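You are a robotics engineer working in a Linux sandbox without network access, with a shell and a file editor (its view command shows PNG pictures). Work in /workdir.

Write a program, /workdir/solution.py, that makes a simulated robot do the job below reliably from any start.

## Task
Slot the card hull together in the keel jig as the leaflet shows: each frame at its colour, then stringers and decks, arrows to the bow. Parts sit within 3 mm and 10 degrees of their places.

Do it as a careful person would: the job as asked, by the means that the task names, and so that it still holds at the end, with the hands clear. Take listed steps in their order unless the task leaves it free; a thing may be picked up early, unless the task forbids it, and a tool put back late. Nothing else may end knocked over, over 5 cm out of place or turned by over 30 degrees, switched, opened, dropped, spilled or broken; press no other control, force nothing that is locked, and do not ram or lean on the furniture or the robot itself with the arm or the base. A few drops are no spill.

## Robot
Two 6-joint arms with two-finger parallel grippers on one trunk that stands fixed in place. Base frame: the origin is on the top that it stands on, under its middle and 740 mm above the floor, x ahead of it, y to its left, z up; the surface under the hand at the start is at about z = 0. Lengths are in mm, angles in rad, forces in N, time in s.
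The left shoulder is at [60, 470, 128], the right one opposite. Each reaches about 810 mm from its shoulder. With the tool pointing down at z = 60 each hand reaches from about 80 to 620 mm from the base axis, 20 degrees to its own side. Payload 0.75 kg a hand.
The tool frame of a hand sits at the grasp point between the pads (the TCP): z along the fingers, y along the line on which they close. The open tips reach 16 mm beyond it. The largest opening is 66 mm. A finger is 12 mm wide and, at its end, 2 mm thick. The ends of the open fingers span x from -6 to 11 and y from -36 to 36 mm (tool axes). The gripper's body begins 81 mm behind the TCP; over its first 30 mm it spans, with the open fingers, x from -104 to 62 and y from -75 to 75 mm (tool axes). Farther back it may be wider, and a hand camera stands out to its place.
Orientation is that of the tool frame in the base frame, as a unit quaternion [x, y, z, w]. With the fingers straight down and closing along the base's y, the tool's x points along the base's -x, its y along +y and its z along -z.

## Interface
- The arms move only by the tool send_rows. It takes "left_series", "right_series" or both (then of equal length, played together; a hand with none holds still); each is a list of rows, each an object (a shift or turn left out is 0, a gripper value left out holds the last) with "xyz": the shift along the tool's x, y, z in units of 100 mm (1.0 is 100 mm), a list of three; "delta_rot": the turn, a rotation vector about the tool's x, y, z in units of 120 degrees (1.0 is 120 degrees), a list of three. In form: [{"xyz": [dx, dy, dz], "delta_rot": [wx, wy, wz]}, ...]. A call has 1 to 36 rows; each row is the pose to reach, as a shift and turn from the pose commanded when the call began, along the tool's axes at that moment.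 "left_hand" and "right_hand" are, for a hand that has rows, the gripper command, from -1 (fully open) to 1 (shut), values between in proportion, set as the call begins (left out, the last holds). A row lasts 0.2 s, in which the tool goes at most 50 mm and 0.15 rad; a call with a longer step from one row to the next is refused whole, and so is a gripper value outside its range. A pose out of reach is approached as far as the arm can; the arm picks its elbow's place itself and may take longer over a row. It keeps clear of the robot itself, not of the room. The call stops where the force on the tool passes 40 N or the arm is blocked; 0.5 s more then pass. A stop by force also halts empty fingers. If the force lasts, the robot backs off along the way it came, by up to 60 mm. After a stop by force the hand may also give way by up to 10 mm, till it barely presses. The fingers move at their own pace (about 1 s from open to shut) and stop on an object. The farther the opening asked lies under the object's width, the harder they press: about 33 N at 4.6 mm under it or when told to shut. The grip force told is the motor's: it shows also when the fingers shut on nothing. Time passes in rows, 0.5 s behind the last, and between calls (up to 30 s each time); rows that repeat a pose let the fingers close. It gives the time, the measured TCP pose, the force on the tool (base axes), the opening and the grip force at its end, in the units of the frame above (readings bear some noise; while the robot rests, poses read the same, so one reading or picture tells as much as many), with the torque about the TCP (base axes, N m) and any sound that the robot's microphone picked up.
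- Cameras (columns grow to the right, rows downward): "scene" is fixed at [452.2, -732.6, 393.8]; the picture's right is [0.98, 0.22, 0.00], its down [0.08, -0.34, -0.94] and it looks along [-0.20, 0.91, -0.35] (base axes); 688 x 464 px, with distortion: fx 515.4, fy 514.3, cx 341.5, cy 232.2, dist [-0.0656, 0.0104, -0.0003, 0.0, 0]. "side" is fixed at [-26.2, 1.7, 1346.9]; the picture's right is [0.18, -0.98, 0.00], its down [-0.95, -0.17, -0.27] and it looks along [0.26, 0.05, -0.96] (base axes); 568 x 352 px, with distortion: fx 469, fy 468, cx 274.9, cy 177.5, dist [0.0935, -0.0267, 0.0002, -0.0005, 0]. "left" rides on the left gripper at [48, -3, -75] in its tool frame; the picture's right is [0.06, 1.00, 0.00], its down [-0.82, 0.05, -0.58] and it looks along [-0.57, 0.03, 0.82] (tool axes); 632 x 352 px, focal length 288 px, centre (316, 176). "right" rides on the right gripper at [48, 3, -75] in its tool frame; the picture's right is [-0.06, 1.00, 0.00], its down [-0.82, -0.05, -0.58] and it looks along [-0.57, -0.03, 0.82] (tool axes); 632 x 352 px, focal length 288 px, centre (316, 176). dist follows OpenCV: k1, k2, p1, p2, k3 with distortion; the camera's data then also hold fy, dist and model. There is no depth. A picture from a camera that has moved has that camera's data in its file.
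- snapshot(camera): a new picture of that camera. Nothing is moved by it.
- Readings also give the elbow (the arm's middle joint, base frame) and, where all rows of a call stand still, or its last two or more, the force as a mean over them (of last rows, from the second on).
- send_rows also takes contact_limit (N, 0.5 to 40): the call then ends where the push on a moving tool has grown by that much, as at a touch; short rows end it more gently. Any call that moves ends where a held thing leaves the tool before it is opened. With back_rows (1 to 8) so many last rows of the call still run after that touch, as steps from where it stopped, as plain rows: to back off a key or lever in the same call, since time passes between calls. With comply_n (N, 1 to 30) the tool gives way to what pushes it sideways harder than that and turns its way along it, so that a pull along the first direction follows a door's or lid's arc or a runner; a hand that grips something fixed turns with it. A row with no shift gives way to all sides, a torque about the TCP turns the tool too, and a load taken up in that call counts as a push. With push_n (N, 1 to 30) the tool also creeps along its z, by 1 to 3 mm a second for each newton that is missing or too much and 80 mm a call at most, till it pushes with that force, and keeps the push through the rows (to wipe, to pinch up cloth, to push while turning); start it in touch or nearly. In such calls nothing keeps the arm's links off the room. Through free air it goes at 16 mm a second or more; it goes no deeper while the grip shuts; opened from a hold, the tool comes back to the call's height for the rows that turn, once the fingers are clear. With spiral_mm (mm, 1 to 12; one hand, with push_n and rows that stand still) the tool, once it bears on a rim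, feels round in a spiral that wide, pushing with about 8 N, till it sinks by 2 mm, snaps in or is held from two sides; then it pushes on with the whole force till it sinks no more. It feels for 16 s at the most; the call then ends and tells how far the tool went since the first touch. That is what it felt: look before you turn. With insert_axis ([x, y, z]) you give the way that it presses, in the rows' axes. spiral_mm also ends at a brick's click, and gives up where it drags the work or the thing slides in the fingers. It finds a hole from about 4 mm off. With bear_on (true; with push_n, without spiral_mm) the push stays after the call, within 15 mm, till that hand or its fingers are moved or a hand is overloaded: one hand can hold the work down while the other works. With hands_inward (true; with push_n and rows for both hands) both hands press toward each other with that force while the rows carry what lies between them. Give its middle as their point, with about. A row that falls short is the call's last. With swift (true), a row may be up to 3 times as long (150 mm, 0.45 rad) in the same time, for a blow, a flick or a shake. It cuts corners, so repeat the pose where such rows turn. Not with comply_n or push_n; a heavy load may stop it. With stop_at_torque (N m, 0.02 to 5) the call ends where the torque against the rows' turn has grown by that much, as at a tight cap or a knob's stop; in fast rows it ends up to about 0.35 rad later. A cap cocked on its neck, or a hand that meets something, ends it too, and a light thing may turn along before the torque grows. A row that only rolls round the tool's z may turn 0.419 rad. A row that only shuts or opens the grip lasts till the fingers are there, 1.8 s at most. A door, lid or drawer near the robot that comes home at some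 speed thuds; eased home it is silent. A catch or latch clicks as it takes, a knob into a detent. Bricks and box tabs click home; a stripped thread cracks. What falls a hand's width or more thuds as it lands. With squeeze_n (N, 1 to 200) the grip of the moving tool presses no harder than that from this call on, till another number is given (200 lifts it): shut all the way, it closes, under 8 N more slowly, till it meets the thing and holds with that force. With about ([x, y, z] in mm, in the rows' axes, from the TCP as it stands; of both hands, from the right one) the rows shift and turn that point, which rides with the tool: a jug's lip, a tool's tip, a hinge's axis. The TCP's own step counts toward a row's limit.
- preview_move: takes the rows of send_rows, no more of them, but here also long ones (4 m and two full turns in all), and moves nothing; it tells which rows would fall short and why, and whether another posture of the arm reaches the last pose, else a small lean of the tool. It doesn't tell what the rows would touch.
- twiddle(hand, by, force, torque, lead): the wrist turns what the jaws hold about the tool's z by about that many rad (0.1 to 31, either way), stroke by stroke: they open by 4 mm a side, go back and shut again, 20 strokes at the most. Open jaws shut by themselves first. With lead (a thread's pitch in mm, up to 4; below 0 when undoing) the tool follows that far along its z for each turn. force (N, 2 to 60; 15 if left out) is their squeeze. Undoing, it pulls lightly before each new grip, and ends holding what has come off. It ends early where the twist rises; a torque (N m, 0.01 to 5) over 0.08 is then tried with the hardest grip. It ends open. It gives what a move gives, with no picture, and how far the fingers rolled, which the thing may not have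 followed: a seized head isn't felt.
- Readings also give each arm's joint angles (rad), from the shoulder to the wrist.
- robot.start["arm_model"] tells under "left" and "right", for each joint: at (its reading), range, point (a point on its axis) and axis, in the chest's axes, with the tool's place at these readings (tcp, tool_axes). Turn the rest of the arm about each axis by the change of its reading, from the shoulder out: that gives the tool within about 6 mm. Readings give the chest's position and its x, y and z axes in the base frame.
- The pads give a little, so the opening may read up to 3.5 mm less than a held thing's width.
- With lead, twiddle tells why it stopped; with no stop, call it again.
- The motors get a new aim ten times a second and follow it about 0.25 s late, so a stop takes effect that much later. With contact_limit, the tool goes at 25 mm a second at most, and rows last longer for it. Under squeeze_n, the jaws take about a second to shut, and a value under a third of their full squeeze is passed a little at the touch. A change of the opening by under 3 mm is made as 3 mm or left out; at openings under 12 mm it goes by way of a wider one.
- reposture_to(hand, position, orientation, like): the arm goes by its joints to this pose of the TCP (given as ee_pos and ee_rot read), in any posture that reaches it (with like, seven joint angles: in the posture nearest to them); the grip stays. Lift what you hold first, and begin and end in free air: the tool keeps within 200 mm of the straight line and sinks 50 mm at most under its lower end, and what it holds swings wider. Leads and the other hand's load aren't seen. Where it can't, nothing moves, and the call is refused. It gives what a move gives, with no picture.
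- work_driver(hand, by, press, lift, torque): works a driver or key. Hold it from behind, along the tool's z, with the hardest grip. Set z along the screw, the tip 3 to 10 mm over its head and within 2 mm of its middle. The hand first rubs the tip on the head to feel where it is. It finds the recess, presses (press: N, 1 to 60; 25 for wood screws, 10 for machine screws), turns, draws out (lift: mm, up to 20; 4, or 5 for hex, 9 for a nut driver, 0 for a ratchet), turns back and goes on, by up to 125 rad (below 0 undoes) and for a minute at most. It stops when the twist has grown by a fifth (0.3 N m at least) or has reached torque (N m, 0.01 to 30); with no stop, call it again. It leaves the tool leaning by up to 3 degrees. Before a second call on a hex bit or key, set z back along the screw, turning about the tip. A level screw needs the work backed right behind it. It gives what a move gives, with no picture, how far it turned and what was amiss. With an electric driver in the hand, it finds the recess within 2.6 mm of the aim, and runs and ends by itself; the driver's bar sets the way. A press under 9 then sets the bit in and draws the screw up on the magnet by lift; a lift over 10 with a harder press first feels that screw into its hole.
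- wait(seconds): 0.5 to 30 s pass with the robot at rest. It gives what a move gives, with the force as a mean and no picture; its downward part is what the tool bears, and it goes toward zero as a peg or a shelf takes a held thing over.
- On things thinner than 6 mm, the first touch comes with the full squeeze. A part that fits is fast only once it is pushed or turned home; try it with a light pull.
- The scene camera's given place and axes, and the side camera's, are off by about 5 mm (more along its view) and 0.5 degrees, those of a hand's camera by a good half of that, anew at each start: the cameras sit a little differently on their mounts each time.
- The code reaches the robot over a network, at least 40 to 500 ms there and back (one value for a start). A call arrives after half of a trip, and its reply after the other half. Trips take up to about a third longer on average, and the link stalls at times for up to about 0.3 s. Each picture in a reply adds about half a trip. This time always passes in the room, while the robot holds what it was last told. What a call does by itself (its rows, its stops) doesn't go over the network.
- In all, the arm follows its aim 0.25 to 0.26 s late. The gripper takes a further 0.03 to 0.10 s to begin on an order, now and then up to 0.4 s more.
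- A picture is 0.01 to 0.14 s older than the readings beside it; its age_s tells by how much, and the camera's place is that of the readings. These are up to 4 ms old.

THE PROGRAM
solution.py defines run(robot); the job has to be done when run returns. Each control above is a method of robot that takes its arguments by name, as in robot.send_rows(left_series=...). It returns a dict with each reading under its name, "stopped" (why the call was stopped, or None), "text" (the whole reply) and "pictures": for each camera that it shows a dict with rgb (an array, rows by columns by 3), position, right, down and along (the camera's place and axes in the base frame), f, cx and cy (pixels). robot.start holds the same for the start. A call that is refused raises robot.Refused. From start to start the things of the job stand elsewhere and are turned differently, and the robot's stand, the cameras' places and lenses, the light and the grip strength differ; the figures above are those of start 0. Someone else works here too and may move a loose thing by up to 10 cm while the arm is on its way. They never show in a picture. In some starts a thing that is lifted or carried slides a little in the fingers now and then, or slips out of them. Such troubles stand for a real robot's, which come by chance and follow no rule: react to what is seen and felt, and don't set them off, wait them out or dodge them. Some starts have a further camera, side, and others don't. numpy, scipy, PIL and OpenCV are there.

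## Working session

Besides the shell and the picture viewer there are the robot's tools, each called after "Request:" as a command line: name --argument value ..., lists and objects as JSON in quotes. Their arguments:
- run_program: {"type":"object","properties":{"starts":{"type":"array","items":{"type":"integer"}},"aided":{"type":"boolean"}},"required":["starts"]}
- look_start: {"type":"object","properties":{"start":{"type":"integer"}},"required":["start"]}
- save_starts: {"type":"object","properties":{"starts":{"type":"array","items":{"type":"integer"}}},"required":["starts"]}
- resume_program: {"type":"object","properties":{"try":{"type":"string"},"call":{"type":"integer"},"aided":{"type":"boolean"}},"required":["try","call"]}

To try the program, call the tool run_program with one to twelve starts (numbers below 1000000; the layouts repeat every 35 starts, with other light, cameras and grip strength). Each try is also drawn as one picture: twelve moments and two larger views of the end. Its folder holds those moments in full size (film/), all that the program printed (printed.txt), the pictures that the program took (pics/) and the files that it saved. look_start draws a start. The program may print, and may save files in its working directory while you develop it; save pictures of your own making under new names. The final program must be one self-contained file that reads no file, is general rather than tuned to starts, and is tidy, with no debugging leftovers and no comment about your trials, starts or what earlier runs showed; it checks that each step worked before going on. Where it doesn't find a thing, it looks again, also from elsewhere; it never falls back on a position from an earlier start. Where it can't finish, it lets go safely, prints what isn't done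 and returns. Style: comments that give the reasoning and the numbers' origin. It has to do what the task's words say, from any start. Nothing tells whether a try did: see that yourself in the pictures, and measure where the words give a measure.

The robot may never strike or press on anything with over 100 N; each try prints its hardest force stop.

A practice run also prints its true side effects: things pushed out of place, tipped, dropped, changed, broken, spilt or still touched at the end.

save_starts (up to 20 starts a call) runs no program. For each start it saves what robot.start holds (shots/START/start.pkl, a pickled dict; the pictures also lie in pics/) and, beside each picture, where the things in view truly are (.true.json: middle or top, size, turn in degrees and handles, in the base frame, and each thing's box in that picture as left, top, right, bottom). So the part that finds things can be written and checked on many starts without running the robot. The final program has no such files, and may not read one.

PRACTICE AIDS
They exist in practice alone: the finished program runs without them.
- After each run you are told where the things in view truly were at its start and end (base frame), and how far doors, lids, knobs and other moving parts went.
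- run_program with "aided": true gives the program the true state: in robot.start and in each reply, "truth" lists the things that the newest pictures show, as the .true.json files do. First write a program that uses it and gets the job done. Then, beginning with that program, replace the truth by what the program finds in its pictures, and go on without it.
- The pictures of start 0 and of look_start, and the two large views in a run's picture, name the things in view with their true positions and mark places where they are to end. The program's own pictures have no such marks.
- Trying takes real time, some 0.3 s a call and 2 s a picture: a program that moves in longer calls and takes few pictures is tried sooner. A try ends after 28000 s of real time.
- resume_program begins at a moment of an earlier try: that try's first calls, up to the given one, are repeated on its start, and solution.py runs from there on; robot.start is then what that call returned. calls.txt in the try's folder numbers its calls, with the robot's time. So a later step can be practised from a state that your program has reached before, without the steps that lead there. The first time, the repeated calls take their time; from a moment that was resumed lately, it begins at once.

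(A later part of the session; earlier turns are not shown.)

```bash
cd /workdir; cat src/f_room.py src/g_rig.py src/h_find.py src/i_parts.py
```

```text
# ---------------------------------------------------------------- room to move

# Balls (x, y, z, radius) that hold the fingers, the body with its camera and bracket, and the wrist.
BALLS = np.array([(0, 0, -25, 45), (0, 42, -100, 42), (0, -42, -100, 42), (-70, 0, -105, 45), (45, 0, -90, 35),
                  (0, 0, -150, 45), (0, 0, -WRIST, 45)], float)
CORNERS = np.array(list(itertools.product((-104, 62), (-75, 0, 75), (-81,))), float)  # of the body, as in the task
HULL_TOP = 74.0            # the keel's tabs in the jig: nothing on the bench is higher
CARRY = HULL_TOP + 14      # the height of a carried part's lowest point; the arms keep it to about 5


def between(a, b, step=22.0, rounds=0):
    """Poses from a (left out) straight to b; rounds adds whole turns about the vertical."""
    yaw = heading(b @ inv(a)) + 360 * rounds
    lean = rotation_vector((turn(z=-yaw) @ b @ inv(a))[:3, :3])
    count = int(np.ceil(max(norm(b[:3, 3] - a[:3, 3]) / step, np.hypot(np.radians(yaw), norm(lean)) / 0.1, 1)))
    return [pose(turn(z=yaw * t)[:3, :3] @ rotation(lean * t) @ a[:3, :3], a[:3, 3] + (b - a)[:3, 3] * t)
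            for t in np.arange(1, count + 1) / count]


def raised(m, by):
    return shift(z=by) @ m


def rocked(tool, x, y, roll):
    """The tool turned about its wrist and rolled about itself, in degrees: the big joints stay."""
    wrist = carry(tool, (0, 0, -WRIST))
    return shift(*wrist) @ turn(x, y) @ shift(*-wrist) @ tool @ turn(z=roll)


def balls(hand, tool, q):
    """The whole arm as balls on the bench."""
    _, shoulder, elbow = carry(hand.world.base()[0], hand.chain.forward(q)[1][:3])
    links = np.vstack([np.linspace(shoulder, elbow, 5), np.linspace(elbow, carry(tool, (0, 0, -WRIST)), 6)[1:-1]])
    return np.vstack([np.c_[carry(tool, BALLS[:, :3]), BALLS[:, 3]], np.c_[links, np.full(len(links), 45)]])


def balls_of(part, place):
    """A part as a row of balls along its y."""
    low, high = part.shape.corners.min(0), part.shape.corners.max(0)
    middles = np.linspace(low, high, 9) * (0, 1, 0) + (low + high) / 2 * (1, 0, 1)
    return np.c_[carry(place, middles), np.full(9, np.hypot(*(high - low)[::2]) / 2)]


def apart(a, b):
    return np.min(norm(a[:, None, :3] - b[:, :3], axis=2) - a[:, None, 3] - b[:, 3])


def clearance(hand, tool, q, others=()):
    """The least gap from an arm to the bench's things, the leaflet, the mast, its own foot and other balls."""
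    own, base = balls(hand, tool, q), hand.world.base()[0]
    corners = carry(tool, CORNERS)
    over_works = (np.abs(corners[:, :2] - (0, 5)) < (165, 235)).all(1)
    # The leaflet stands from x = 160 and leans back by 30 degrees; it is 400 wide.
    leaflet = np.maximum((own[:, :3] - (160, 0, 0)) @ (-0.866, 0, 0.5), np.abs(own[:, 1]) - 200) - own[:, 3]
    gaps = [np.min(corners[:, 2] - np.where(over_works, HULL_TOP, 20)) + 10, leaflet.min() + 10]
    # The robot's own guard, asked by previews, keeps the body's two wings 30 farther off the foot than the rest.
    foot = np.where((BALLS[:, 1] != 0) & (own[:len(BALLS), 2] < 200), 85, 55)
    for axis, radius in ((base[:2, 3], 25), (carry(base, hand.chain.points[0])[:2], foot)):
        gaps.append(np.min(norm(own[:len(BALLS), :2] - axis, axis=1) - BALLS[:, 3] - radius))
    return min(gaps + [apart(own, other) for other in others])


def ease(hand, tools, others=()):
    """How well an arm can take all these poses: 1 is ample, 0 not at all."""
    room = air = 1.0
    for tool in tools:
        q = hand.joints(tool)
        if q is None:
            return 0.0
        # 0.36 rad to the stops and 55 mm of air are all that is of use; a fifth or so is the least.
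        room = min(room, hand.chain.room(q) / 0.3 - 0.2)
        air = min(air, (clearance(hand, tool, q, others) - 15) / 40)
        if min(room, air) <= 0:
            return 0.0
    return np.sqrt(room * air)


def trace(hand, tools, q):
    """The joints along some poses, on from q; None if the arm can't follow them."""
    path = []
    for tool in tools:
        q = hand.joints(tool, q)
        if q is None or hand.chain.room(q) < 0:
            return None
        path.append(q)
    return path


def route(hand, goal, others):
    """A joint path at height to the goal: straight if that is clear, else by a point on the arm's own side."""
    start, end = hand.tool, hand.joints(goal)
    if end is None:
        return None
    need = min(15, clearance(hand, start, hand.q, others) - 3, clearance(hand, goal, end, others) - 3)
    height = max(start[2, 3], goal[2, 3])
    stops = [carry(hand.world.base()[0], (x, y * hand.side, height + z))
             for z in (0, 60) for x, y in ((260, 180), (320, 260), (240, 80), (300, 380))]
    for stop, rounds in itertools.product([None] + stops, (0, 1, -1)):
        tools = between(start, goal, rounds=rounds)
        if stop is not None:
            half = pose(tools[len(tools) // 2][:3, :3], stop)
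            tools = between(start, half) + between(half, goal)
        path = trace(hand, tools, hand.q)
        if path and all(clearance(hand, tool, q, others) >= need for tool, q in zip(tools, path)):
            return path
    return None


def grip(point, facing, lean):
    """The tool with its tips at a point, its camera looking along facing and its fingers leaning that way."""
    axes = (turn(z=facing) @ turn(y=-lean))[:3, :3] @ DOWN
    return pose(axes, point - axes @ TIP)


def gaze(hand, point, facing, distance, height):
    """The tool with its camera at that distance and height from a point, which shows over the fingers."""
    lean = np.degrees(np.arctan2(distance, height)) - 28  # the camera looks 35 degrees off the fingers
    axes = grip(np.zeros(3), facing, lean)[:3, :3]
    return pose(axes, point + carry(turn(z=facing), (-distance, 0, height)) - axes @ hand.mount[:3, 3])


# ---------------------------------------------------------------- the robot

class Trouble(Exception):
    """A step didn't work."""


class Rig:
    """The robot's calls, with the world kept up to date."""

    def __init__(self, robot):
        self.robot, self.world = robot, World()
        self.hands = self.world.hands = [Hand(self.world, name, robot.start) for name in ('left', 'right')]

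    def other(self, hand):
        return self.hands[hand is self.hands[0]]

    def rest_of(self, hand):
        """The other arm and its load, as something to keep clear of."""
        other = self.other(hand)
        return [balls(other, other.tool, other.q)] + [balls_of(p, p.place) for p in self.world.parts if p.holder is other]

    def call(self, control, **arguments):
        try:
            reply = getattr(self.robot, control)(**arguments)
        except self.robot.Refused as refusal:
            raise Trouble(f'the robot refused a call: {refusal}') from refusal
        for hand in self.hands:
            hand.take(reply)
        return reply

    def anchor(self, hand):
        """Rows count from the commanded pose, which isn't read. This sets it without moving the hand."""
        aim = hand.commands([hand.q])[0][0]
        try:
            self.call('reposture_to', hand=hand.name, position=aim[:3, 3].tolist(),
                      orientation=quaternion(aim[:3, :3]).tolist(), like=np.insert(hand.q, 2, 0).tolist())
        except Trouble:
            aim = hand.read
        hand.sent = aim

    def follow(self, hand, path, opening=None, squeeze=200, step=35.0, free=True):
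        """Takes the joints along a path. free tells that the hand touches nothing on the way.

        A joint that turns back has its command jump across its band. Done in one row, that would make it
        overshoot by up to 7 mm, so the jump is spread over rows that are little longer than the path's.
        """
        if hand.sent is None:
            self.anchor(hand)
        aims, led = hand.commands(path)
        aims = [m for a, b in zip([hand.sent] + aims, aims) for m in between(a, b, 1.3 * step)]
        jaws = {} if opening is None else {hand.name + '_hand': float(np.clip(1 - opening / 33, -1, 1)), 'squeeze_n': squeeze}
        for first in range(0, len(aims), 36):
            steps = [inv(hand.sent) @ aim for aim in aims[first:first + 36]]
            rows = [dict(xyz=(m[:3, 3] / 100).tolist(), delta_rot=(np.degrees(rotation_vector(m[:3, :3])) / 120).tolist())
                    for m in steps]
            reply = self.call('send_rows', **{hand.name + '_series': rows}, **jaws)
            if reply['stopped'] or 'out of reach' in reply['text']:
                hand.sent = None
                raise Trouble(f'the {hand.name} arm stopped: {reply["stopped"] or "out of reach"}')
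            hand.sent = hand.sent @ steps[-1]
        if free:  # each call has a scatter of its own, so only a fifth of a miss is put down to the joints
            hand.lag += 0.2 * led * np.clip(hand.q - path[-1], -0.01, 0.01)

    def go(self, hand, *goals, step=22.0, **how):
        """Moves straight from goal to goal."""
        tools = [m for a, b in zip((hand.tool,) + goals, goals) for m in between(a, b, step)]
        path = trace(hand, tools, hand.q)
        if path is None:
            raise Trouble(f'the {hand.name} arm does not reach')
        self.follow(hand, path + path[-1:], step=step, **how)

    def travel(self, hand, goal, **how):
        path = route(hand, goal, self.rest_of(hand))
        if path is None:
            raise Trouble(f'the {hand.name} arm finds no way')
        self.follow(hand, path + path[-1:], **how)

    def jaws(self, hand, opening, squeeze=200):
        """Opens or shuts the fingers, which take up to 1.4 s, while the arm stays."""
        self.follow(hand, [hand.q] * 6, opening, squeeze, free=False)

    def view(self, hand):
        picture = Picture(self.robot.snapshot(camera=hand.name)['pictures'][hand.name])
        hand.take_picture(picture)
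        for each in self.hands:
            each.age()
        return picture, hand

    def look(self, hand):
        """Takes a picture with a hand's camera into the filter."""
        view = self.view(hand)
        if not self.world.see([view]):
            raise Trouble(f'the {hand.name} camera does not make out the bench')
        return view

    def take_stand(self, hand, stands, others=()):
        """Takes an empty hand to the first of some poses that suits the arm and is clear of the others."""
        others = self.rest_of(hand) + list(others)
        for least, tool in itertools.product((0.6, 0.2), stands):
            if tool[2, 3] > CARRY + 25 and ease(hand, [tool], others) > least:
                if path := route(hand, tool, self.rest_of(hand)):
                    return self.follow(hand, path, 66)
        raise Trouble(f'the {hand.name} arm finds no place to look from')

    def stand_by(self, hand, point, facings, others=()):
        """Has a hand watch a point from the side, from as near as may be to one of the facings."""
        views = sorted(itertools.product(facings, (0, 20, -20, 40, -40), (190, 230, 280, 340, 420), (120, 170)),
                       key=lambda view: abs(view[1]) / 90 + view[2] / 300 + view[3] / 600)
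        self.take_stand(hand, [gaze(hand, point, facing + off, *rest) for facing, off, *rest in views], others)

    def overlook(self, hand, point, height, facings=range(-180, 180, 45)):
        """Has a hand look down on a point. It turns as little as it can."""
        now = heading(hand.tool @ pose(DOWN))
        stands = [gaze(hand, point, facing, height * slant, height) for slant in (0.35, 0.7, 0, 1.1)
                  for facing in sorted(facings, key=lambda facing: abs((facing - now + 180) % 360 - 180))]
        if min(apart(balls(hand, stands[0], hand.q), other) for other in self.rest_of(hand)) < 60:
            self.withdraw(self.other(hand))
        self.take_stand(hand, stands)

    def withdraw(self, hand):
        """Takes an empty hand up and to its own side."""
        point = carry(self.world.base()[0], (260, 300 * hand.side, 200))
        self.take_stand(hand, [grip(point, facing * hand.side, 0) for facing in (-45, 0, -90)])


# ---------------------------------------------------------------- finding parts by colour

def tinted(picture, drawing):
    """The picture's hues, less the light's and the camera's cast, as the bench's known paints show it."""
    known = np.isin(drawing.paints, ('mat', 'wood'))[drawing.face]
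    if known.sum() < 500:
        return picture.hues
    return picture.hues - np.median(picture.hues[known] - drawing.hues[drawing.face[known]], 0).astype(np.float32)


def unlike(hues, paint, shades=(1, 0.7)):
    """The squared distance of hues from a paint in the likeliest shade. Strong colours scatter more."""
    wanted = hues_of(np.outer(shades, PAINT[paint]))
    scatter = np.r_[0.45, np.full(2, 0.06 + 0.11 * norm(wanted[0, 1:]))].astype(np.float32)
    return np.min([np.sum(((hues - shaded) / scatter) ** 2, -1) for shaded in wanted], 0)


def rack_colours(world, views):
    """The frames' colours along the rack, from pictures of it: each colour is given out once."""
    shapes, seen = [frame_shape(colour) for colour in ('red', 'blue')], [[] for _ in RACK_SLOTS]
    for picture, viewer in views:
        # What a slot shows with the narrowest frames in the rack as well as with the widest is its own frame.
        drawings = [world.draw(picture, viewer, [(shape, slot) for slot in RACK_SLOTS]) for shape in shapes]
        hues = tinted(picture, drawings[1])
        for k, pixels in enumerate(seen):
            own = np.all([drawing.owner[drawing.face] == len(world.bodies()) + k for drawing in drawings], 0)
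            pixels.append(hues[cv2.erode(own.astype(np.uint8), np.ones((3, 3))) > 0])
    seen = [np.vstack(pixels) for pixels in seen]
    if min(map(len, seen)) < 20:
        return None
    costs = [[np.log1p(unlike(pixels, colour, (1, 0.7, 0.5, 0.35))).mean() for colour in FRAMES] for pixels in seen]
    return [list(FRAMES)[k] for k in linear_sum_assignment(costs)[1]]


def probes(shape, random):
    """Points on a part's upper faces with the paint that each should show, and points round the part.

    Each paint gets as many points as it has area, within 12 to 60, so that a knob counts too.
    """
    upper = [k for k, normal in enumerate(shape.normals) if normal[2] > 0.9]
    flat = random.uniform(shape.corners[:, :2].min(0) - 9, shape.corners[:, :2].max(0) + 9, (1500, 2))
    depth = np.array([[cv2.pointPolygonTest(shape.faces[k][:, :2].astype(np.float32), tuple(p), True) for p in flat]
                      for k in upper])
    on = {}
    for i, k in enumerate(upper):
        if shape.paints[k] not in ('none', 'ink'):
            bare = flat[(depth[i] > 0.7) & (depth[i + 1:] < -2).all(0)]
            on[shape.paints[k]] = np.insert(bare[:max(12, min(60, len(bare) // 10))], 2, shape.faces[k][0, 2], 1)
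    return on, np.insert(flat[(depth[0] < -2) & (depth[0] > -9)][:60], 2, shape.faces[upper[0]][0, 2], 1)


def spot(world, picture, viewer, part, within):
    """The likeliest pose of a part that stands or lies the right way up, and its score from 0 to 1.

    within(points) tells which places on the bench come into question.
    """
    random, camera = world.random, viewer.camera()[0]
    on, around = probes(part.shape, random)
    drawing = world.draw(picture, viewer, without=part)
    hues, hidden = tinted(picture, drawing), drawing.owner[drawing.face] > 0
    hidden[[0, -1]] = hidden[:, [0, -1]] = True
    likes = [np.where(hidden, 0, np.exp(-0.25 * unlike(hues, paint))).astype(np.float32) for paint in on]
    # The main paint must not go on round the part; where that can't be seen, it counts half.
    tests = list(zip(likes, on.values())) + [(np.where(hidden, 0.5, 1 - likes[0]).astype(np.float32), around)]
    inside = tests[0][1]
    rows, columns = np.nonzero(likes[0] > 0.4)
    rays = np.c_[(np.c_[columns, rows] - picture.centre) / picture.focal, np.ones(len(rows))] @ camera[:3, :3].T
    spots = camera[:3, 3] + rays * ((part.rest + inside[0, 2] - camera[2, 3]) / np.minimum(rays[:, 2], -1e-3))[:, None]
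    spots = np.unique(np.round(spots[within(spots)] / 3), axis=0) @ (3, 3j, 0)  # the plane as complex numbers
    if len(spots) < 20:
        return None, 0.0

    def share(layer, points):
        flat = at[:, None] + np.exp(1j * yaw)[:, None] * (points @ (1, 1j, 0))
        laid = np.dstack([flat.real, flat.imag, np.broadcast_to(part.rest + points[:, 2], flat.shape)])
        return sample(layer, picture.pixels(carry(inv(camera), laid))).mean(1)

    # Each first guess lays some point of the part on a pixel of its paint, turned any way. The best breed.
    yaw = random.uniform(-np.pi, np.pi, 6000)
    at = random.choice(spots, len(yaw)) - np.exp(1j * yaw) * random.choice(inside @ (1, 1j, 0), len(yaw))
    for size in (8, 6, 4, 3, 2, 1.5, 1, 0):
        shares = [share(*test) for test in tests]
        score = (shares[0] + shares[-1] - 1) * (0.5 + 0.5 * shares[-2])
        best = np.tile(np.argsort(-score)[:80], 12)
        noise = random.normal(size=(3, len(best))) * size * (np.arange(len(best)) >= 80)
        at, yaw = at[best] + noise[0] + 1j * noise[1], yaw[best] + noise[2] / np.abs(inside[:, :2]).max()
    return shift(at[0].real, at[0].imag, part.rest) @ turn(z=np.degrees(yaw[0])), score.max()


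def arrow_contrast(world, view, deck, yaw):
    """How much darker than the deck beside it a picture is where the arrow is, were the deck turned by yaw.

    The arrow gives 0.6 to 1.5 and bare card under 0.15. None if that place doesn't show.
    """
    (picture, viewer), drawing = view, world.draw(*view)
    points = np.array([(x, deck.keys[0, 1] + y, 4) for x in (0, -7, 7) for y in (10, 11.5)])
    pixels = picture.pixels(carry(inv(viewer.camera()[0]) @ deck.place @ deck.spun(yaw), points))
    columns, rows = np.round(pixels).astype(int).T
    if (pixels < 1).any() or (pixels > picture.size - 2).any():
        return None
    faces = drawing.face[rows, columns]
    if (drawing.owner[faces] != world.bodies().index(deck)).any() or (drawing.paints[faces] == 'block').any():
        return None
    light = np.log(sample(picture.smooth, pixels[None])[0].max(1) + 10).reshape(3, 2).mean(1)
    return light[1:].min() - light[0]


# ---------------------------------------------------------------- the parts

SNUG = spread((0.3, 0.3, 0.1), (1, 1, 1))  # how a part stands in its slot in the rack
LOOSE = spread((4, 4, 0.3), (0.2, 0.2, 3))  # how well spot() tells the pose of a part that lies free


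class Part(Body):
    """A part with what the hands must know of it.

    seat     its place in the keel's axes
    entry    the height over the seat at which it first meets something
    throats  the heights at which a mouth ends in its slot: there it can catch
    keys     the points that have to be in line for it to go in
    widths   what the fingers hold, by the axis along which they close
    grips    the tool's poses in its axes, each with a merit from 0 to 1
    facings  the directions from which the other hand best watches it go in
    """
    squeeze = 200         # the most that the fingers may press, in N: no limit on card held by its faces
    sways = (2, 3, 4, 4)  # how far it is rocked where it catches, try by try

    def __init__(self, world, name, shape, seat, entry, throats, keys, widths, grips, facings):
        super().__init__(world, name, shape)
        self.seat, self.entry, self.throats, self.keys = seat, entry, throats, np.array(keys, float)
        self.widths, self.grips, self.facings = widths, grips, facings
        self.across = min(widths)  # the axis along which it is held
        self.hint = None           # where it was last made out, while its place isn't known
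        self.source = None         # where it was last taken from
        world.parts.append(self)

    @property
    def hand(self):
        return self.holder if isinstance(self.holder, Hand) else None

    @property
    def width(self):
        return self.widths[self.across]

    def lose(self):
        self.hint, self.anchor, self.holder = self.place, None, None

    def pass_to(self, holder, doubt):
        """Leaves it where it is, but has it go with another holder from now on."""
        place, self.holder = self.place, holder
        self.put(inv(holder.locate()[0]) @ place if holder else place, doubt)

    def sliding(self, slack):
        """The doubt of a part between the pads: they keep it square, but in their plane it can slide."""
        square = np.arange(3) == self.across
        return spread(np.where(square, 0.3, slack), np.where(square, slack, 0.5))

    def spun(self, yaw):
        """The turn about the vertical between its keys, in its own axes."""
        middle = shift(*self.keys.mean(0))
        return middle @ turn(z=yaw) @ inv(middle)


class Deck(Part):
    """A deck is taken by its knob, across the keel: then the camera sees one of its slots."""
    # That squeezes it in its own plane, where it bears some 20 N but buckles under the full 33.
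    squeeze = 14
    # The tabs have no lead across the keel, and a deck that rubs on them drags the hull along in the
    # jig's play. So a fresh start does more than rocking, and that has to be wide.
    sways = (0, 0, 0, 5, 0, 0, 6)

    def __init__(self, world, name):
        _, _, slots, y = DECKS[name]
        knob, leans = np.mean(slots), range(-30, 31, 10)
        super().__init__(world, name + ' deck', deck_shape(name), shift(0, y, 52), 8, [8], [(0, s, 0) for s in slots],
                         {0: 24, 1: 18}, grips([(0, knob, 8.5)], (90, -90), leans, 0), (90, -90))
        # Close to an arm's foot the gripper may only have room the other way round.
        self.spare_grips = [(grasp, merit - 0.5) for grasp, merit in grips([(0, knob, 8.5)], (0, 180), leans, 0)]


def grips(points, facings, leans, best_lean):
    return [(grip(np.array(point, float), facing, lean), 1 - abs(lean - best_lean) / 100 - abs(point[1]) / 400)
            for point in points for facing in facings for lean in leans]


def kit(world):
    """The parts in the leaflet's order."""
    # Keel and stringers are taken between two slots; the keel low down, so that it can't swing.
    parts = [Part(world, 'keel', keel_shape(), np.eye(4), 18, [13.5], [(0, -205, 0), (0, 174, 0)], {0: 4},
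                  grips([(0, y, 32) for y in (-86, -44, -2, 40, 82, 124)], (90, -90), range(0, 31, 10), 0), (45, -45))]
    # A frame is taken 10 deep and beside its middle, where the tips don't meet the keel and its tabs.
    for colour, y in STATIONS.items():
        parts.append(Part(world, colour + ' frame', frame_shape(colour), shift(0, y, 2), 50, [42, 22],
                          [(0, 0, 0), (0, 0, 24)], {1: 4}, grips([(-13, 0, 40)], (0,), range(15, 36, 5), 20), (90, -90)))
    for name, x in (('far', 22), ('near', -22)):
        parts.append(Part(world, name + ' stringer', stringer_shape(), shift(x, -44, 36), 16, [12],
                          [(0, -140, 0), (0, 140, 0)], {0: 4},
                          grips([(0, y, 8) for y in (-42, 0, 42)], (90, -90), range(0, 31, 10), 0), (45, -45)))
    return parts + [Deck(world, name) for name in DECKS]
```

```bash
cd /workdir; cat src/j_job.py; cat dev/wrap.py; cat dev/t6.py
```

```text
# ---------------------------------------------------------------- the job

# Points to look down on, in the base frame, that between them show all of the table that the arms reach.
SURVEY = [(x, y * side) for side in (1, -1) for x, y in ((370, 330), (140, 260), (170, 60), (330, 480), (480, 200))]
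SHELF = 22.0  # the tops of the rack's cheeks: both arms reach them, and nothing else lies there


def gap(part, goal):
    """How far the part's key points are beside those of a goal, and how far over them."""
    miss = carry(part.place, part.keys) - carry(goal, part.keys)
    return norm(miss[:, :2], axis=1).max(), miss[:, 2].max()


def carried(place, grasp=np.eye(4)):
    """The tool that holds a part by a grasp straight over a place, at the height for carrying."""
    return raised(place @ grasp, CARRY - place[2, 3])


def on_table(points):
    """Which points lie where a part of this kit can be: another kit has the table from y = -420 on."""
    return (np.abs(points[:, :2] - (-100, 100)) < (380, 530)).all(1)


class Job(Rig):
    def __init__(self, robot):
        super().__init__(robot)
        self.parts, self.barred = kit(self.world), []  # barred: the grasps that an arm did not get to
        self.keel, self.frames, self.stringers, self.decks = self.parts[0], self.parts[1:10], self.parts[10:12], self.parts[12:]

    def seat(self, part, height=0.0):
        """Where a part belongs, or its way there at some height.

        The keel comes in from the bow, where its raked stem has room: the stern stop leaves it only 0.6.
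        """
        if part is self.keel:
            return shift(0, np.clip(height / 4, 0, 4), height) @ KEEL_SEAT
        return raised(self.keel.place @ part.seat, height)

    def seated(self, part):
        """The task allows 3 mm. The slots see to that sideways, once a part is all the way down."""
        if part.anchor is None or self.keel.anchor is None:
            return False
        beside, over = gap(part, self.seat(part))
        return beside < 3 and over < 1.8

    def nearest(self, point):
        return self.hands[bool(carry(inv(self.world.base()[0]), point)[1] < 0)]

    # ------------------------------------------------------------ finding things

    def begin(self):
        """Finds the cameras' mounts, the bench, and what stands in the rack and the rests."""
        world, pictures = self.world, {name: Picture(data) for name, data in self.robot.start['pictures'].items()}
        for hand in self.hands:
            hand.mount = mount_from_fingers(pictures[hand.name], hand.mount, hand.opening)[0]
        self.keel.put(KEEL_REST, spread((0.3, 3, 0.1), (0.1, 1, 0.1)))
        shapes = [frame.shape for frame in self.frames]
        for frame, slot in zip(self.frames, RACK_SLOTS):  # as yet they only hide what is behind them
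            frame.shape = Shape().screen(frame_shape('blue').corners).done()
            frame.put(slot, SNUG)
        views = [(pictures[hand.name], hand) for hand in self.hands]
        for view in [(pictures['scene'], FixedCamera(world, pictures['scene']))] + views:
            world.see([view], far=True)
        for frame, shape in zip(self.frames, shapes):
            frame.shape, frame.anchor = shape, None
        colours = rack_colours(world, views)
        for colour, frame in zip(FRAMES, self.frames):
            frame.put(RACK_SLOTS[colours.index(colour)], SNUG)
        for stringer, rest in zip(self.stringers, STRINGER_RESTS):
            stringer.rest = rest[2, 3]
            stringer.put(rest, spread((0.3, 5, 0.1), (0.1, 1, 0.1)))

    def make_out(self, view, part, within=on_table):
        """Seeks a loose part in a picture: its colour tells where, its outline and its arrow which way round."""
        found, score = spot(self.world, *view, part, within)
        if score < 0.15:
            return False
        guesses = [(found @ spin, LOOSE) for spin in [part.spun(yaw) for yaw in (0, 180, 90, -90)] + [turn(z=180)]]
        # A deck taken for another, or the wrong way round, has up to half of its edges borne out.
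        if self.world.seek([view], part, guesses, least=0.6, enough=1):
            self.heed_arrow([view], part)
            return True
        part.hint = found if score > 0.45 else part.hint
        return False

    def heed_arrow(self, views, part):
        """Turns a deck's model round if its arrow shows at the other end, and tells if it did.

        The middle deck's outline is the same both ways to within 1 mm.
        """
        if part not in self.decks:
            return False
        ahead, behind = ([c for view in views if (c := arrow_contrast(self.world, view, part, yaw)) is not None]
                         for yaw in (0, 180))
        if max(behind, default=0) < max(0.3, 2 * max(ahead, default=0)):
            return False
        part.put(part.own() @ part.spun(180), spread(0.5, 0.5))
        return True

    def inspect(self, part):
        """Looks closely where a part was last made out, and takes its pose if it is there or near by."""
        for height in (220, 300, 220):
            if part.anchor is not None:
                part.lose()
            middle = part.hint[:3, 3]
            hand = self.nearest(middle)
            self.overlook(hand, middle, height)
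            # Someone may have moved it by 100 mm; a deck's own half-length comes on top.
            found = self.make_out(self.look(hand), part, lambda points: on_table(points) & (norm(points - middle, axis=1) < 170))
            if found and height == 220 and norm(part.place[:2, 3] - middle[:2]) < 50:
                return True
        if part.anchor is None:
            part.hint = None
        return found

    def locate(self, part):
        """Finds a loose part: where it was last made out, else all over the table, from two heights."""
        if part.anchor is not None:
            part.lose()
        base, last = self.world.base()[0], part.hint
        points = [carry(base, (x, y, 0)) for x, y in SURVEY]
        if last is not None:
            if self.inspect(part):
                return
            points.sort(key=lambda point: norm(point - last[:3, 3]))
        for height, point in itertools.product((340, 260), points):
            hand = self.nearest(point)
            self.overlook(hand, point, height)
            view = self.look(hand)
            for each in self.parts:
                if each.anchor is None and (each is part or each in self.decks):
                    self.make_out(view, each)
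            if (part.anchor is not None or part.hint is not None) and self.inspect(part):
                return
        raise Trouble(f'the {part.name} is nowhere to be seen')

    def watch(self, hand, part):
        """Finds a held part with both cameras at once. It may have slid in the fingers at any time."""
        guesses = [(part.own(), part.sliding(slack)) for slack in (2, 4, 8, 8)]
        if not self.seek_at_hull(hand, part, guesses, carry(inv(part.own()), TIP)):
            raise Trouble(f'the cameras do not make out the {part.name} in the hand')

    def seek_at_hull(self, hand, part, guesses, about=(0, 0, 0)):
        """Finds a part, and the hull with it: that rolls by a degree or two in the jig, and its parts in it."""
        views = [self.view(self.other(hand)), self.view(hand)]
        if part is self.keel:
            return self.world.seek(views, part, guesses, about)
        self.keel.loosen(spread((0.1, 0.2, 0.03), (0.01, 0.5, 0.02)))
        for rider in self.parts:
            if rider.holder is self.keel:
                rider.loosen(spread(0.05, 0.2))
        found = self.world.seek(views, part, guesses, about, also=[self.keel])
        if found and part.hand is None:
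            self.heed_arrow(views, part)
        return found

    # ------------------------------------------------------------ planning

    def plan(self, part, places, spare_grips=()):
        """The hand and the grasp that best suit all the places, and how well; 0 if none does."""
        options = []
        for hand, (grasp, merit) in itertools.product(self.hands, [*part.grips, *spare_grips]):
            room = ease(hand, [tool for place in places for tool in (place @ grasp, carried(place, grasp))])
            for place, (arm, tool) in itertools.product(places, self.barred):
                if arm is hand and norm(difference(tool, place @ grasp) / spread(20, 15)) < 1:
                    room = 0.0
            options.append((room + merit if room > 0.2 else 0.0, hand, grasp))
        return max(options, key=lambda option: option[0])

    def clear_the_way(self, hand, part, grasp, places, anyway=False):
        """Has the other hand watch the last of some places, from where it is clear of this hand's work there."""
        other, taken = self.other(hand), []
        for place in places:
            for tool in (place @ grasp, carried(place, grasp)):
                q = hand.joints(tool)
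                taken += [balls(hand, tool, hand.q if q is None else q), balls_of(part, tool @ inv(grasp))]
        if anyway or clearance(other, other.tool, other.q, taken) < 30:
            self.stand_by(other, places[-1][:3, 3] + (0, 0, 30), part.facings, taken)

    # ------------------------------------------------------------ handling

    def bring(self, hand, part, goal, **how):
        self.go(hand, goal @ inv(part.own()), **how)

    def confirm(self, hand, part, slack):
        """Makes sure with the hand's own camera that a part is still where it was."""
        guesses = [(part.own(), spread((by, by, 0.3), (0.5, 0.5, by / 3))) for by in (slack, 3 * slack)]
        views = [self.view(hand)]
        if not self.world.seek(views, part, guesses):
            part.lose()
            raise Trouble(f'the {part.name} is not where it was')
        if self.heed_arrow(views, part):
            raise Trouble(f'the {part.name} lies the other way round')

    def reach_down(self, hand, part, grasp, height, **how):
        try:
            self.go(hand, raised(part.place @ grasp, height), **how)
        except Trouble:
            self.barred.append((hand, part.place @ grasp))
            raise

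    def pick(self, hand, part, grasp):
        part.across = int(np.abs(grasp[:3, 1]).argmax())
        self.travel(hand, raised(part.place @ grasp, CARRY - carry(part.place @ grasp, TIP)[2]), opening=66)
        self.confirm(hand, part, 3)
        self.reach_down(hand, part, grasp, 25, step=12, opening=part.width + 18)
        self.confirm(hand, part, 1)
        self.reach_down(hand, part, grasp, 0, step=8)
        self.look(hand)
        if self.world.support(part, unseen=1.0) < 0.25:
            part.lose()
            raise Trouble(f'the {part.name} is not between the fingers')
        for _ in range(3):
            miss = inv(part.place @ grasp) @ hand.tool
            if abs(miss[1, 3]) < 1.2 and norm(miss[:3, 3]) < 2:
                break
            self.reach_down(hand, part, grasp, 0, step=4)
        part.source, held = part.place, inv(hand.tool) @ part.place
        self.jaws(hand, 0, part.squeeze)
        if not self.holds(hand, part):
            part.lose()
            raise Trouble(f'the fingers did not close on the {part.name}')
        # The pads set the part square between them; in their plane it stays as it was.
        normal = held[:3, part.across] * np.sign(held[1, part.across])
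        held = shift(*TIP) @ pose(rotation(np.cross(normal, (0, 1, 0)))) @ shift(*-TIP) @ held
        held[1, 3] = 0
        part.holder = hand
        part.put(held, part.sliding(0.5), carry(inv(held), TIP))
        self.go(hand, raised(hand.tool, 25), step=8, free=False)
        self.rise(hand)

    @staticmethod
    def holds(hand, part):
        """The pads give, so the opening reads about 1.3 under the width; empty fingers read 0."""
        return -3 < hand.opening - part.width < 2

    def rise(self, hand):
        """Takes a hand straight up till it and its load are over all that is on the bench."""
        lowest = min([carry(hand.tool, TIP)[2] - 10] + [carry(part.place, part.shape.corners)[:, 2].min()
                                                        for part in self.parts if part.holder is hand])
        if lowest < CARRY - 5:
            self.go(hand, raised(hand.tool, CARRY - lowest), step=14)

    def feel_in(self, hand, part, height, sway):
        """Takes a caught part off its edge and brings it down again with the wrist rocking by some mm."""
        caught = gap(part, self.seat(part))[1]
        reach = np.degrees(sway / 240)  # the part is 240 from the wrist
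        goals = [self.seat(part, caught + 2) @ inv(part.own())]
        for k in range(28):
            # It bears on with 4 mm at most. Three rates that don't divide each other visit all offsets.
            goal = self.seat(part, max(height, caught + max(1 - k / 2, -4))) @ inv(part.own())
            x, y, roll = reach * min(1, (k + 4) / 18) * np.sin(np.multiply((0.55, 0.8, 1.3), k))
            goals.append(rocked(goal, x, y, roll))
        self.go(hand, *goals, goal, free=False)

    def lower(self, hand, part, height, sway, aim):
        """Takes a held part down the line of its seat, and tells if it got to that height over it."""
        for caught in (False, True) if sway else (False,):
            if caught:
                self.feel_in(hand, part, height, sway)
            self.bring(hand, part, aim @ self.seat(part, height), step=4, free=False)
            # In free air the arm ends within 2 of its goal.
            if gap(part, self.seat(part))[1] < max(height + 3.5, 1.8):
                return True
        return False

    def set_in(self, hand, part):
        over, aim = part.entry + 5, np.eye(4)
        for sway in part.sways:
            self.bring(hand, part, self.seat(part, over), step=6, free=False)
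            self.watch(hand, part)
            if gap(part, self.seat(part, over))[0] > 1.5:
                self.bring(hand, part, self.seat(part, over), step=4)
            # The arm gives 1 mm to 2 N. So no step ends more than 7 beyond a throat, nor 2 beyond the seat.
            for height in [throat - 7 for throat in part.throats] + [-2]:
                if not self.lower(hand, part, height, sway, aim):
                    break
            self.watch(hand, part)
            if self.seated(part):
                return
            if not sway:  # about half of a miss comes again on the same way down
                miss = np.mean(carry(part.place, part.keys) - carry(self.seat(part), part.keys), 0)
                aim = shift(*np.clip(aim[:2, 3] - miss[:2] / 2, -1.2, 1.2))
        raise Trouble(f'the {part.name} does not go in')

    def let_go(self, hand, part, onto=None):
        part.pass_to(onto, spread(1, 1.5))
        self.jaws(hand, part.width + 12)
        self.go(hand, raised(hand.tool, 15), step=8)
        self.rise(hand)
        if not self.seek_at_hull(hand, part, [(part.own(), spread(slack, slack)) for slack in (1, 3)]):
            raise Trouble(f'the {part.name} is not where it was let go')

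    def pass_on(self, part):
        """Lays a deck that no one arm can both take and set in on the emptied rack, for the other arm."""
        level = carry(self.world.base()[0], (350, 0, 0))[1]
        spots = [shift(0, y, SHELF) @ turn(z=yaw) for y in (level, level + 40, level - 40) if abs(y) < 130
                 for yaw in (0, 180, 90, -90)]
        plans = [(self.plan(part, [part.place, shelf], part.spare_grips), self.plan(part, [shelf, self.seat(part)])[0], shelf)
                 for shelf in spots]
        (merit, hand, grasp), onward, shelf = max(plans, key=lambda plan: min(plan[0][0], plan[1]))
        if not (merit and onward):
            raise Trouble(f'no arm reaches the {part.name}')
        self.clear_the_way(hand, part, grasp, [part.place, shelf])
        self.pick(hand, part, grasp)
        self.travel(hand, carried(shelf, inv(part.own())))
        self.clear_the_way(hand, part, grasp, [shelf], anyway=True)
        self.watch(hand, part)
        self.bring(hand, part, raised(shelf, 8), step=12)
        self.bring(hand, part, raised(shelf, -1.5), step=3, free=False)
        part.rest = SHELF
        self.let_go(hand, part)

    def fit_in(self, part):
        """Takes a part from wherever it is to its seat."""
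        if part.anchor is None or (part in self.decks and part.holder is None):
            self.locate(part)
        if part.hand is None:
            merit, hand, grasp = self.plan(part, [part.place, self.seat(part)])
            if not merit and part in self.decks:
                self.pass_on(part)
                merit, hand, grasp = self.plan(part, [part.place, self.seat(part)])
            if not merit:
                raise Trouble(f'no arm reaches the {part.name} and its place')
            self.clear_the_way(hand, part, grasp, [part.place, self.seat(part)])
            self.pick(hand, part, grasp)
        hand, grasp = part.hand, inv(part.own())
        self.travel(hand, carried(self.seat(part), grasp))
        self.clear_the_way(hand, part, grasp, [self.seat(part)], anyway=True)
        self.watch(hand, part)
        self.set_in(hand, part)
        self.let_go(hand, part, None if part is self.keel else self.keel)

    def recover(self, part):
        """Notes if the part is lost, and takes the hands up."""
        if part.hand and not self.holds(part.hand, part):
            part.lose()
        for hand in self.hands:
            if part.holder is not hand and hand.opening < part.width + 8:
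                self.jaws(hand, part.width + 12)
            self.rise(hand)

    def put_back(self, part):
        """Sets a part that is still held down where it was taken from."""
        hand = part.hand
        self.travel(hand, carried(part.source, inv(part.own())))
        self.bring(hand, part, raised(part.source, 25), step=12)
        self.bring(hand, part, part.source, step=4, free=False)
        part.pass_to(None, spread(1, 1.5))
        self.jaws(hand, part.width + 12)

    def build(self):
        self.begin()
        for part in self.parts:
            for attempt in itertools.count():
                if part.hand is None and self.seated(part):
                    break
                if attempt == 6:
                    raise Trouble(f'the {part.name} cannot be put in its place')
                try:
                    self.fit_in(part)
                except Trouble as trouble:
                    print(f'Trying again: {trouble}.')
                    attempt_to(self.recover, part)

    def finish(self):
        """Empties and clears the hands, whatever came before, and tells how the job stands."""
        for part in self.parts:
            if part.hand:
                attempt_to(self.put_back, part)
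        for step, hand in itertools.product((self.rise, self.withdraw), self.hands):
            attempt_to(step, hand)
        missing = [part.name for part in self.parts if part.hand or not self.seated(part)]
        print(f'Not in place: {", ".join(missing)}.' if missing else 'The hull is built.')


def attempt_to(step, *arguments):
    try:
        step(*arguments)
    except Trouble as trouble:
        print(f'Not done: {trouble}.')


def run(robot):
    job = Job(robot)
    attempt_to(job.build)
    job.finish()
"""Development wrapper: logs, overlays, checkpoints."""
import sys, time, pickle, os, traceback, glob
import numpy as np, cv2
from kin import Log
np.set_printoptions(suppress=True, linewidth=220, precision=1)
def overlay(H,picture,world,viewer,sc=2):
    found=world.measure([(picture,viewer)],world.bodies(),world.covariance,3)
    im=cv2.resize(np.ascontiguousarray(picture.rgb[:,:,::-1]),None,fx=sc,fy=sc,interpolation=cv2.INTER_CUBIC)
    for f in found:
        r,w=H.match(f['offsets'],f['weights'],0.8)
        for p,n,k in zip(f['pixels'],f['normals'],w):
            c=(0,255,0) if k>0.5 else (255,0,255)
            t=np.array([n[1],-n[0]])*1.2; a=((p+t+0.5)*sc-0.5)*16; b=((p-t+0.5)*sc-0.5)*16
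            cv2.line(im,tuple(a.astype(int).tolist()),tuple(b.astype(int).tolist()),c,1,cv2.LINE_AA,4)
    return im
def d6(H,a,b):
    d=H.difference(a,b); return np.r_[d[:3],np.degrees(d[3:])]
def plain(v): return isinstance(v,(np.ndarray,float,int,bool,type(None),str))
def state_of(job):
    w=job.world
    return dict(x=w.x.copy(),cov=w.covariance.copy(),stand=w.stand,
        hands=[{k:v for k,v in vars(h).items() if plain(v) and k!='cache'} for h in job.hands],
        parts=[(dict(anchor=p.anchor,hint=p.hint,rest=p.rest,source=p.source,across=p.across),p.holder and p.holder.name) for p in job.parts])
def restore(job,s):
    w=job.world; w.x=s['x'].copy(); w.covariance=s['cov'].copy(); w.stand=s['stand']
    for h,d in zip(job.hands,s['hands']): vars(h).update(d); h.cache=None
    for p,(d,hn) in zip(job.parts,s['parts']):
        d={k:v for k,v in d.items() if k!='seat'}; vars(p).update(d); p.holder=next((h for h in job.hands+job.parts if h.name==hn),None)
def instrument(H, save=True):
    S=dict(t=0,n=0,pic=0,deep=0)
    call0=H.Rig.call
    def call(self,control,**k):
        S['job']=self
        r=call0(self,control,**k); S['t']=r['time']; S['n']+=1; S['r']=r
        if r['stopped'] or 'out of reach' in r['text']: print('   !!',control,r['stopped'] or 'out of reach')
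        for line in r['text'].split('\n'):
            if 'sound' in line or 'thud' in line or 'click' in line: print('   !!',line[:200])
        return r
    H.Rig.call=call
    follow0=H.Rig.follow
    def follow(self,hand,path,*a,**k):
        w=self.world; want=w.base()[0]@hand.chain.forward(path[-1]+w.x[hand.zeros])[0]@H.nudge(w.x[hand.wander])
        try: follow0(self,hand,path,*a,**k)
        finally:
            print(f"  {S['t']:6.1f} c{S['n']+S['pic']} {hand.name[0]} {len(path):2} to {want[:3,3]} miss {d6(H,want,hand.tool)} open {hand.opening} grip {S['r'][hand.name+'_grip_force']} F {np.round(S['r'][hand.name+'_force'])}")
    H.Rig.follow=follow
    view0=H.Rig.view
    def view(self,hand):
        S['pic']+=1; S['job']=self; v=view0(self,hand); v[0].no=S['pic']; return v
    H.Rig.view=view
    def tally(w,b): return ' '.join(f"{f['support']:.2f}/{len(f['rows'])}" for f in w.edges if f['body'] is b)
    def where(b):
        d=d6(H,S['job'].seat(b),b.place)
        return f"off {d}" if np.linalg.norm(d[:2])<30 else f"at {b.place[:3,3]} {H.heading(b.place):.1f}"
    def keep(w,views):
        if save:
            os.makedirs('ov',exist_ok=True)
            for p,v in views: cv2.imwrite(f"ov/{getattr(p,'no',0):03}_{getattr(v,'name','fixed')}.jpg",overlay(H,p,w,v),[1,85])
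    see0=H.World.see
    def see(self,views,doubtful=(),far=False):
        before=[v.camera()[0] for p,v in views]; B=[(b,b.own()) for b in doubtful]; t0=time.process_time()
        ok=see0(self,views,doubtful,far)
        msg=f"      see {' '.join(str(getattr(p,'no',0))+getattr(v,'name','fixed')[0] for p,v in views)} {'' if ok else 'FAILED '}{tally(self,self.bench)} {time.process_time()-t0:.1f}s"
        for (p,v),c in zip(views,before):
            if hasattr(v,'mount'): d=d6(H,c@H.inv(v.mount),v.tool); msg+=f" ({np.linalg.norm(d[:3]):.1f} {np.linalg.norm(d[3:]):.1f})"
        for b,o in B: msg+=f" | {b.name.split()[0]} {tally(self,b)} by {d6(H,np.eye(4),H.inv(o)@b.own())} {where(b)}" if b is B[-1][0] else f" | hull {d6(H,H.KEEL_SEAT,b.place)[[0,1,2,4]]}"
        print(msg)
        if not S['deep']: keep(self,views)
        return ok
    H.World.see=see
    seek0=H.World.seek
    def seek(self,views,part,guesses,*a,**k):
        if save: S['log'].note('seek',dict(no=[getattr(p,'no',0) for p,v in views],part=part.name,guesses=guesses,a=a,state=state_of(S['job']))) if len(views) else 0
        S['deep']+=1
        try: ok=seek0(self,views,part,guesses,*a,**k)
        finally: S['deep']-=1
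        if not ok: print('      SEEK FAILED',part.name)
        elif k.get('enough'): print('      -> ',where(part))
        keep(self,views); return ok
    H.World.seek=seek
    spot0=H.spot
    def spot(world,picture,viewer,part,within,*a,**k):
        m,sc=spot0(world,picture,viewer,part,within,*a,**k)
        print(f"      spot {part.name} {sc:.2f}",*(() if m is None else (m[:3,3],round(H.heading(m))))); return m,sc
    H.Job.build.__globals__['spot']=spot
    arrow0=H.Job.heed_arrow
    def arrow(self,views,part):
        if part in self.decks: print('      arrow',[[None if (c:=H.arrow_contrast(self.world,v,part,y)) is None else round(float(c),2) for y in (0,180)] for v in views])
        r=arrow0(self,views,part)
        if r: print('      TURNED ROUND')
        return r
    H.Job.heed_arrow=arrow
    for name in 'pick set_in let_go fit_in locate inspect pass_on feel_in recover finish retrieve hand_over lay_down press put_back'.split():
        if hasattr(H.Job,name):
            def mk(f,name):
                def g(self,*a,**k):
                    S['job']=self
                    if name in('fit_in','set_in','recover','locate') and save and S['n']:
                        os.makedirs('ck',exist_ok=True); pickle.dump((state_of(self),dict(S,job=None,log=None,r=None)),open(f"ck/{S['n']+S['pic']}.pkl",'wb'))
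                    print(name.upper(),f"[c{S['n']+S['pic']}]",*[getattr(x,'name','') for x in a],*[f"grasp {H.carry(x,H.TIP)} z {x[:3,2].round(2).tolist()}" for x in a if isinstance(x,np.ndarray) and x.shape==(4,4)],flush=True)
                    return f(self,*a,**k)
                return g
            setattr(H.Job,name,mk(getattr(H.Job,name),name))
    init0=H.Trouble.__init__
    def init(self,*a): print('TROUBLE',*a); init0(self,*a)
    H.Trouble.__init__=init
    return S
def main(H,robot):
    S=instrument(H); t0=time.time(); c0=time.process_time(); log=S['log']=Log(robot)
    try:
        if robot.start['time']>0.5:   # resumed: /workdir/dev/resume.txt names the folder and the call
            folder,call=open('/workdir/dev/resume.txt').read().split()[:2]
            now=log.start; log.start=pickle.load(open(f'{folder}/log.pkl','rb'))[2]
            if log.start['time']>0.5: log.start=pickle.load(open(f'{folder}/first.pkl','rb'))
            pickle.dump(log.start,open('first.pkl','wb'))
            st,s=pickle.load(open(f'{folder}/ck/{call}.pkl','rb')); S.update(t=s['t'],n=s['n'],pic=s['pic'])
            def begin(job):
                restore(job,st); S['job']=job
                for p in job.parts[1:]:
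                    if p.holder is None and job.seated(p): p.pass_to(job.keel,H.spread(.2,.4))
                if os.path.exists('/workdir/dev/trial.py'): exec(open('/workdir/dev/trial.py').read(),dict(vars(H),job=job,S=S,robot=log))
            H.Job.begin=begin
        elif os.path.exists('/workdir/dev/trial0.py'):
            job=S['job']=H.Job(log); job.begin(); exec(open('/workdir/dev/trial0.py').read(),dict(vars(H),job=job,S=S,robot=log)); raise SystemExit
        H.run(log)
    except SystemExit: pass
    except Exception: traceback.print_exc(file=sys.stdout)
    job=S['job']; B=H.inv(job.world.base()[0])
    for p in job.parts:
        if p.anchor is not None:
            c=p.shape.corners; print('END',p.name,H.carry(B@p.place,(c.min(0)+c.max(0))/2),'off',d6(H,job.seat(p),p.place))
    print('real',round(time.time()-t0),'cpu',round(time.process_time()-c0),'sim',S['t'])
# planning only: which hand/grasp for each part in the 35 layouts
from hull import *; import pickle,time,sys; from truths import truth
np.set_printoptions(suppress=True,linewidth=220,precision=1)
class R: start=pickle.load(open('../shots/0/start.pkl','rb'))
seen=set()
for s in range(35):
    T=truth(s); bx,by=T['black frame']['centre'][:2]
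    J=Job(R); w=J.world; w.stand=shift(bx,by); print('start',s,'bench',bx,by)
    cols='blue yellow pink red black green purple orange teal'.split()
    J.keel.put(KEEL_REST,SNUG)
    for c,f in zip(FRAMES,J.frames): f.put(RACK_SLOTS[cols.index(c)],SNUG)
    for f,r in zip(J.stringers,STRINGER_RESTS): f.put(r,SNUG)
    for d in J.decks: t=T[d.name]; d.put(shift(t['centre'][0]-bx,t['centre'][1]-by)@turn(z=t['yaw']+90),SNUG)
    def say(p,places):
        m,h,g=J.plan(p,places); tools=[t for a in places for t in(a@g,carried(a,g))]
        if not m: return 'NONE'
        return f'{h.name[0]} ease {ease(h,tools):.2f} y {carry(g,TIP)[1]:.0f} lean {np.degrees(np.arccos(-g[2,2])):.0f} elbow {min(h.joints(t)[2] for t in tools):.2f}'
    for p in (J.parts if (bx,by) not in seen else J.decks):
        seat=KEEL_SEAT@p.seat; a=say(p,[p.place,seat])
        if a=='NONE':
            sh=shift(0,-by,SHELF); a+=' | '+say(p,[p.place,sh])+' | '+say(p,[sh,seat])
        e=float(a.split()[2]) if not a.startswith('NONE') else 0
        if e<0.7: print(f'   {p.name:14}',a)
    seen.add((bx,by))
```

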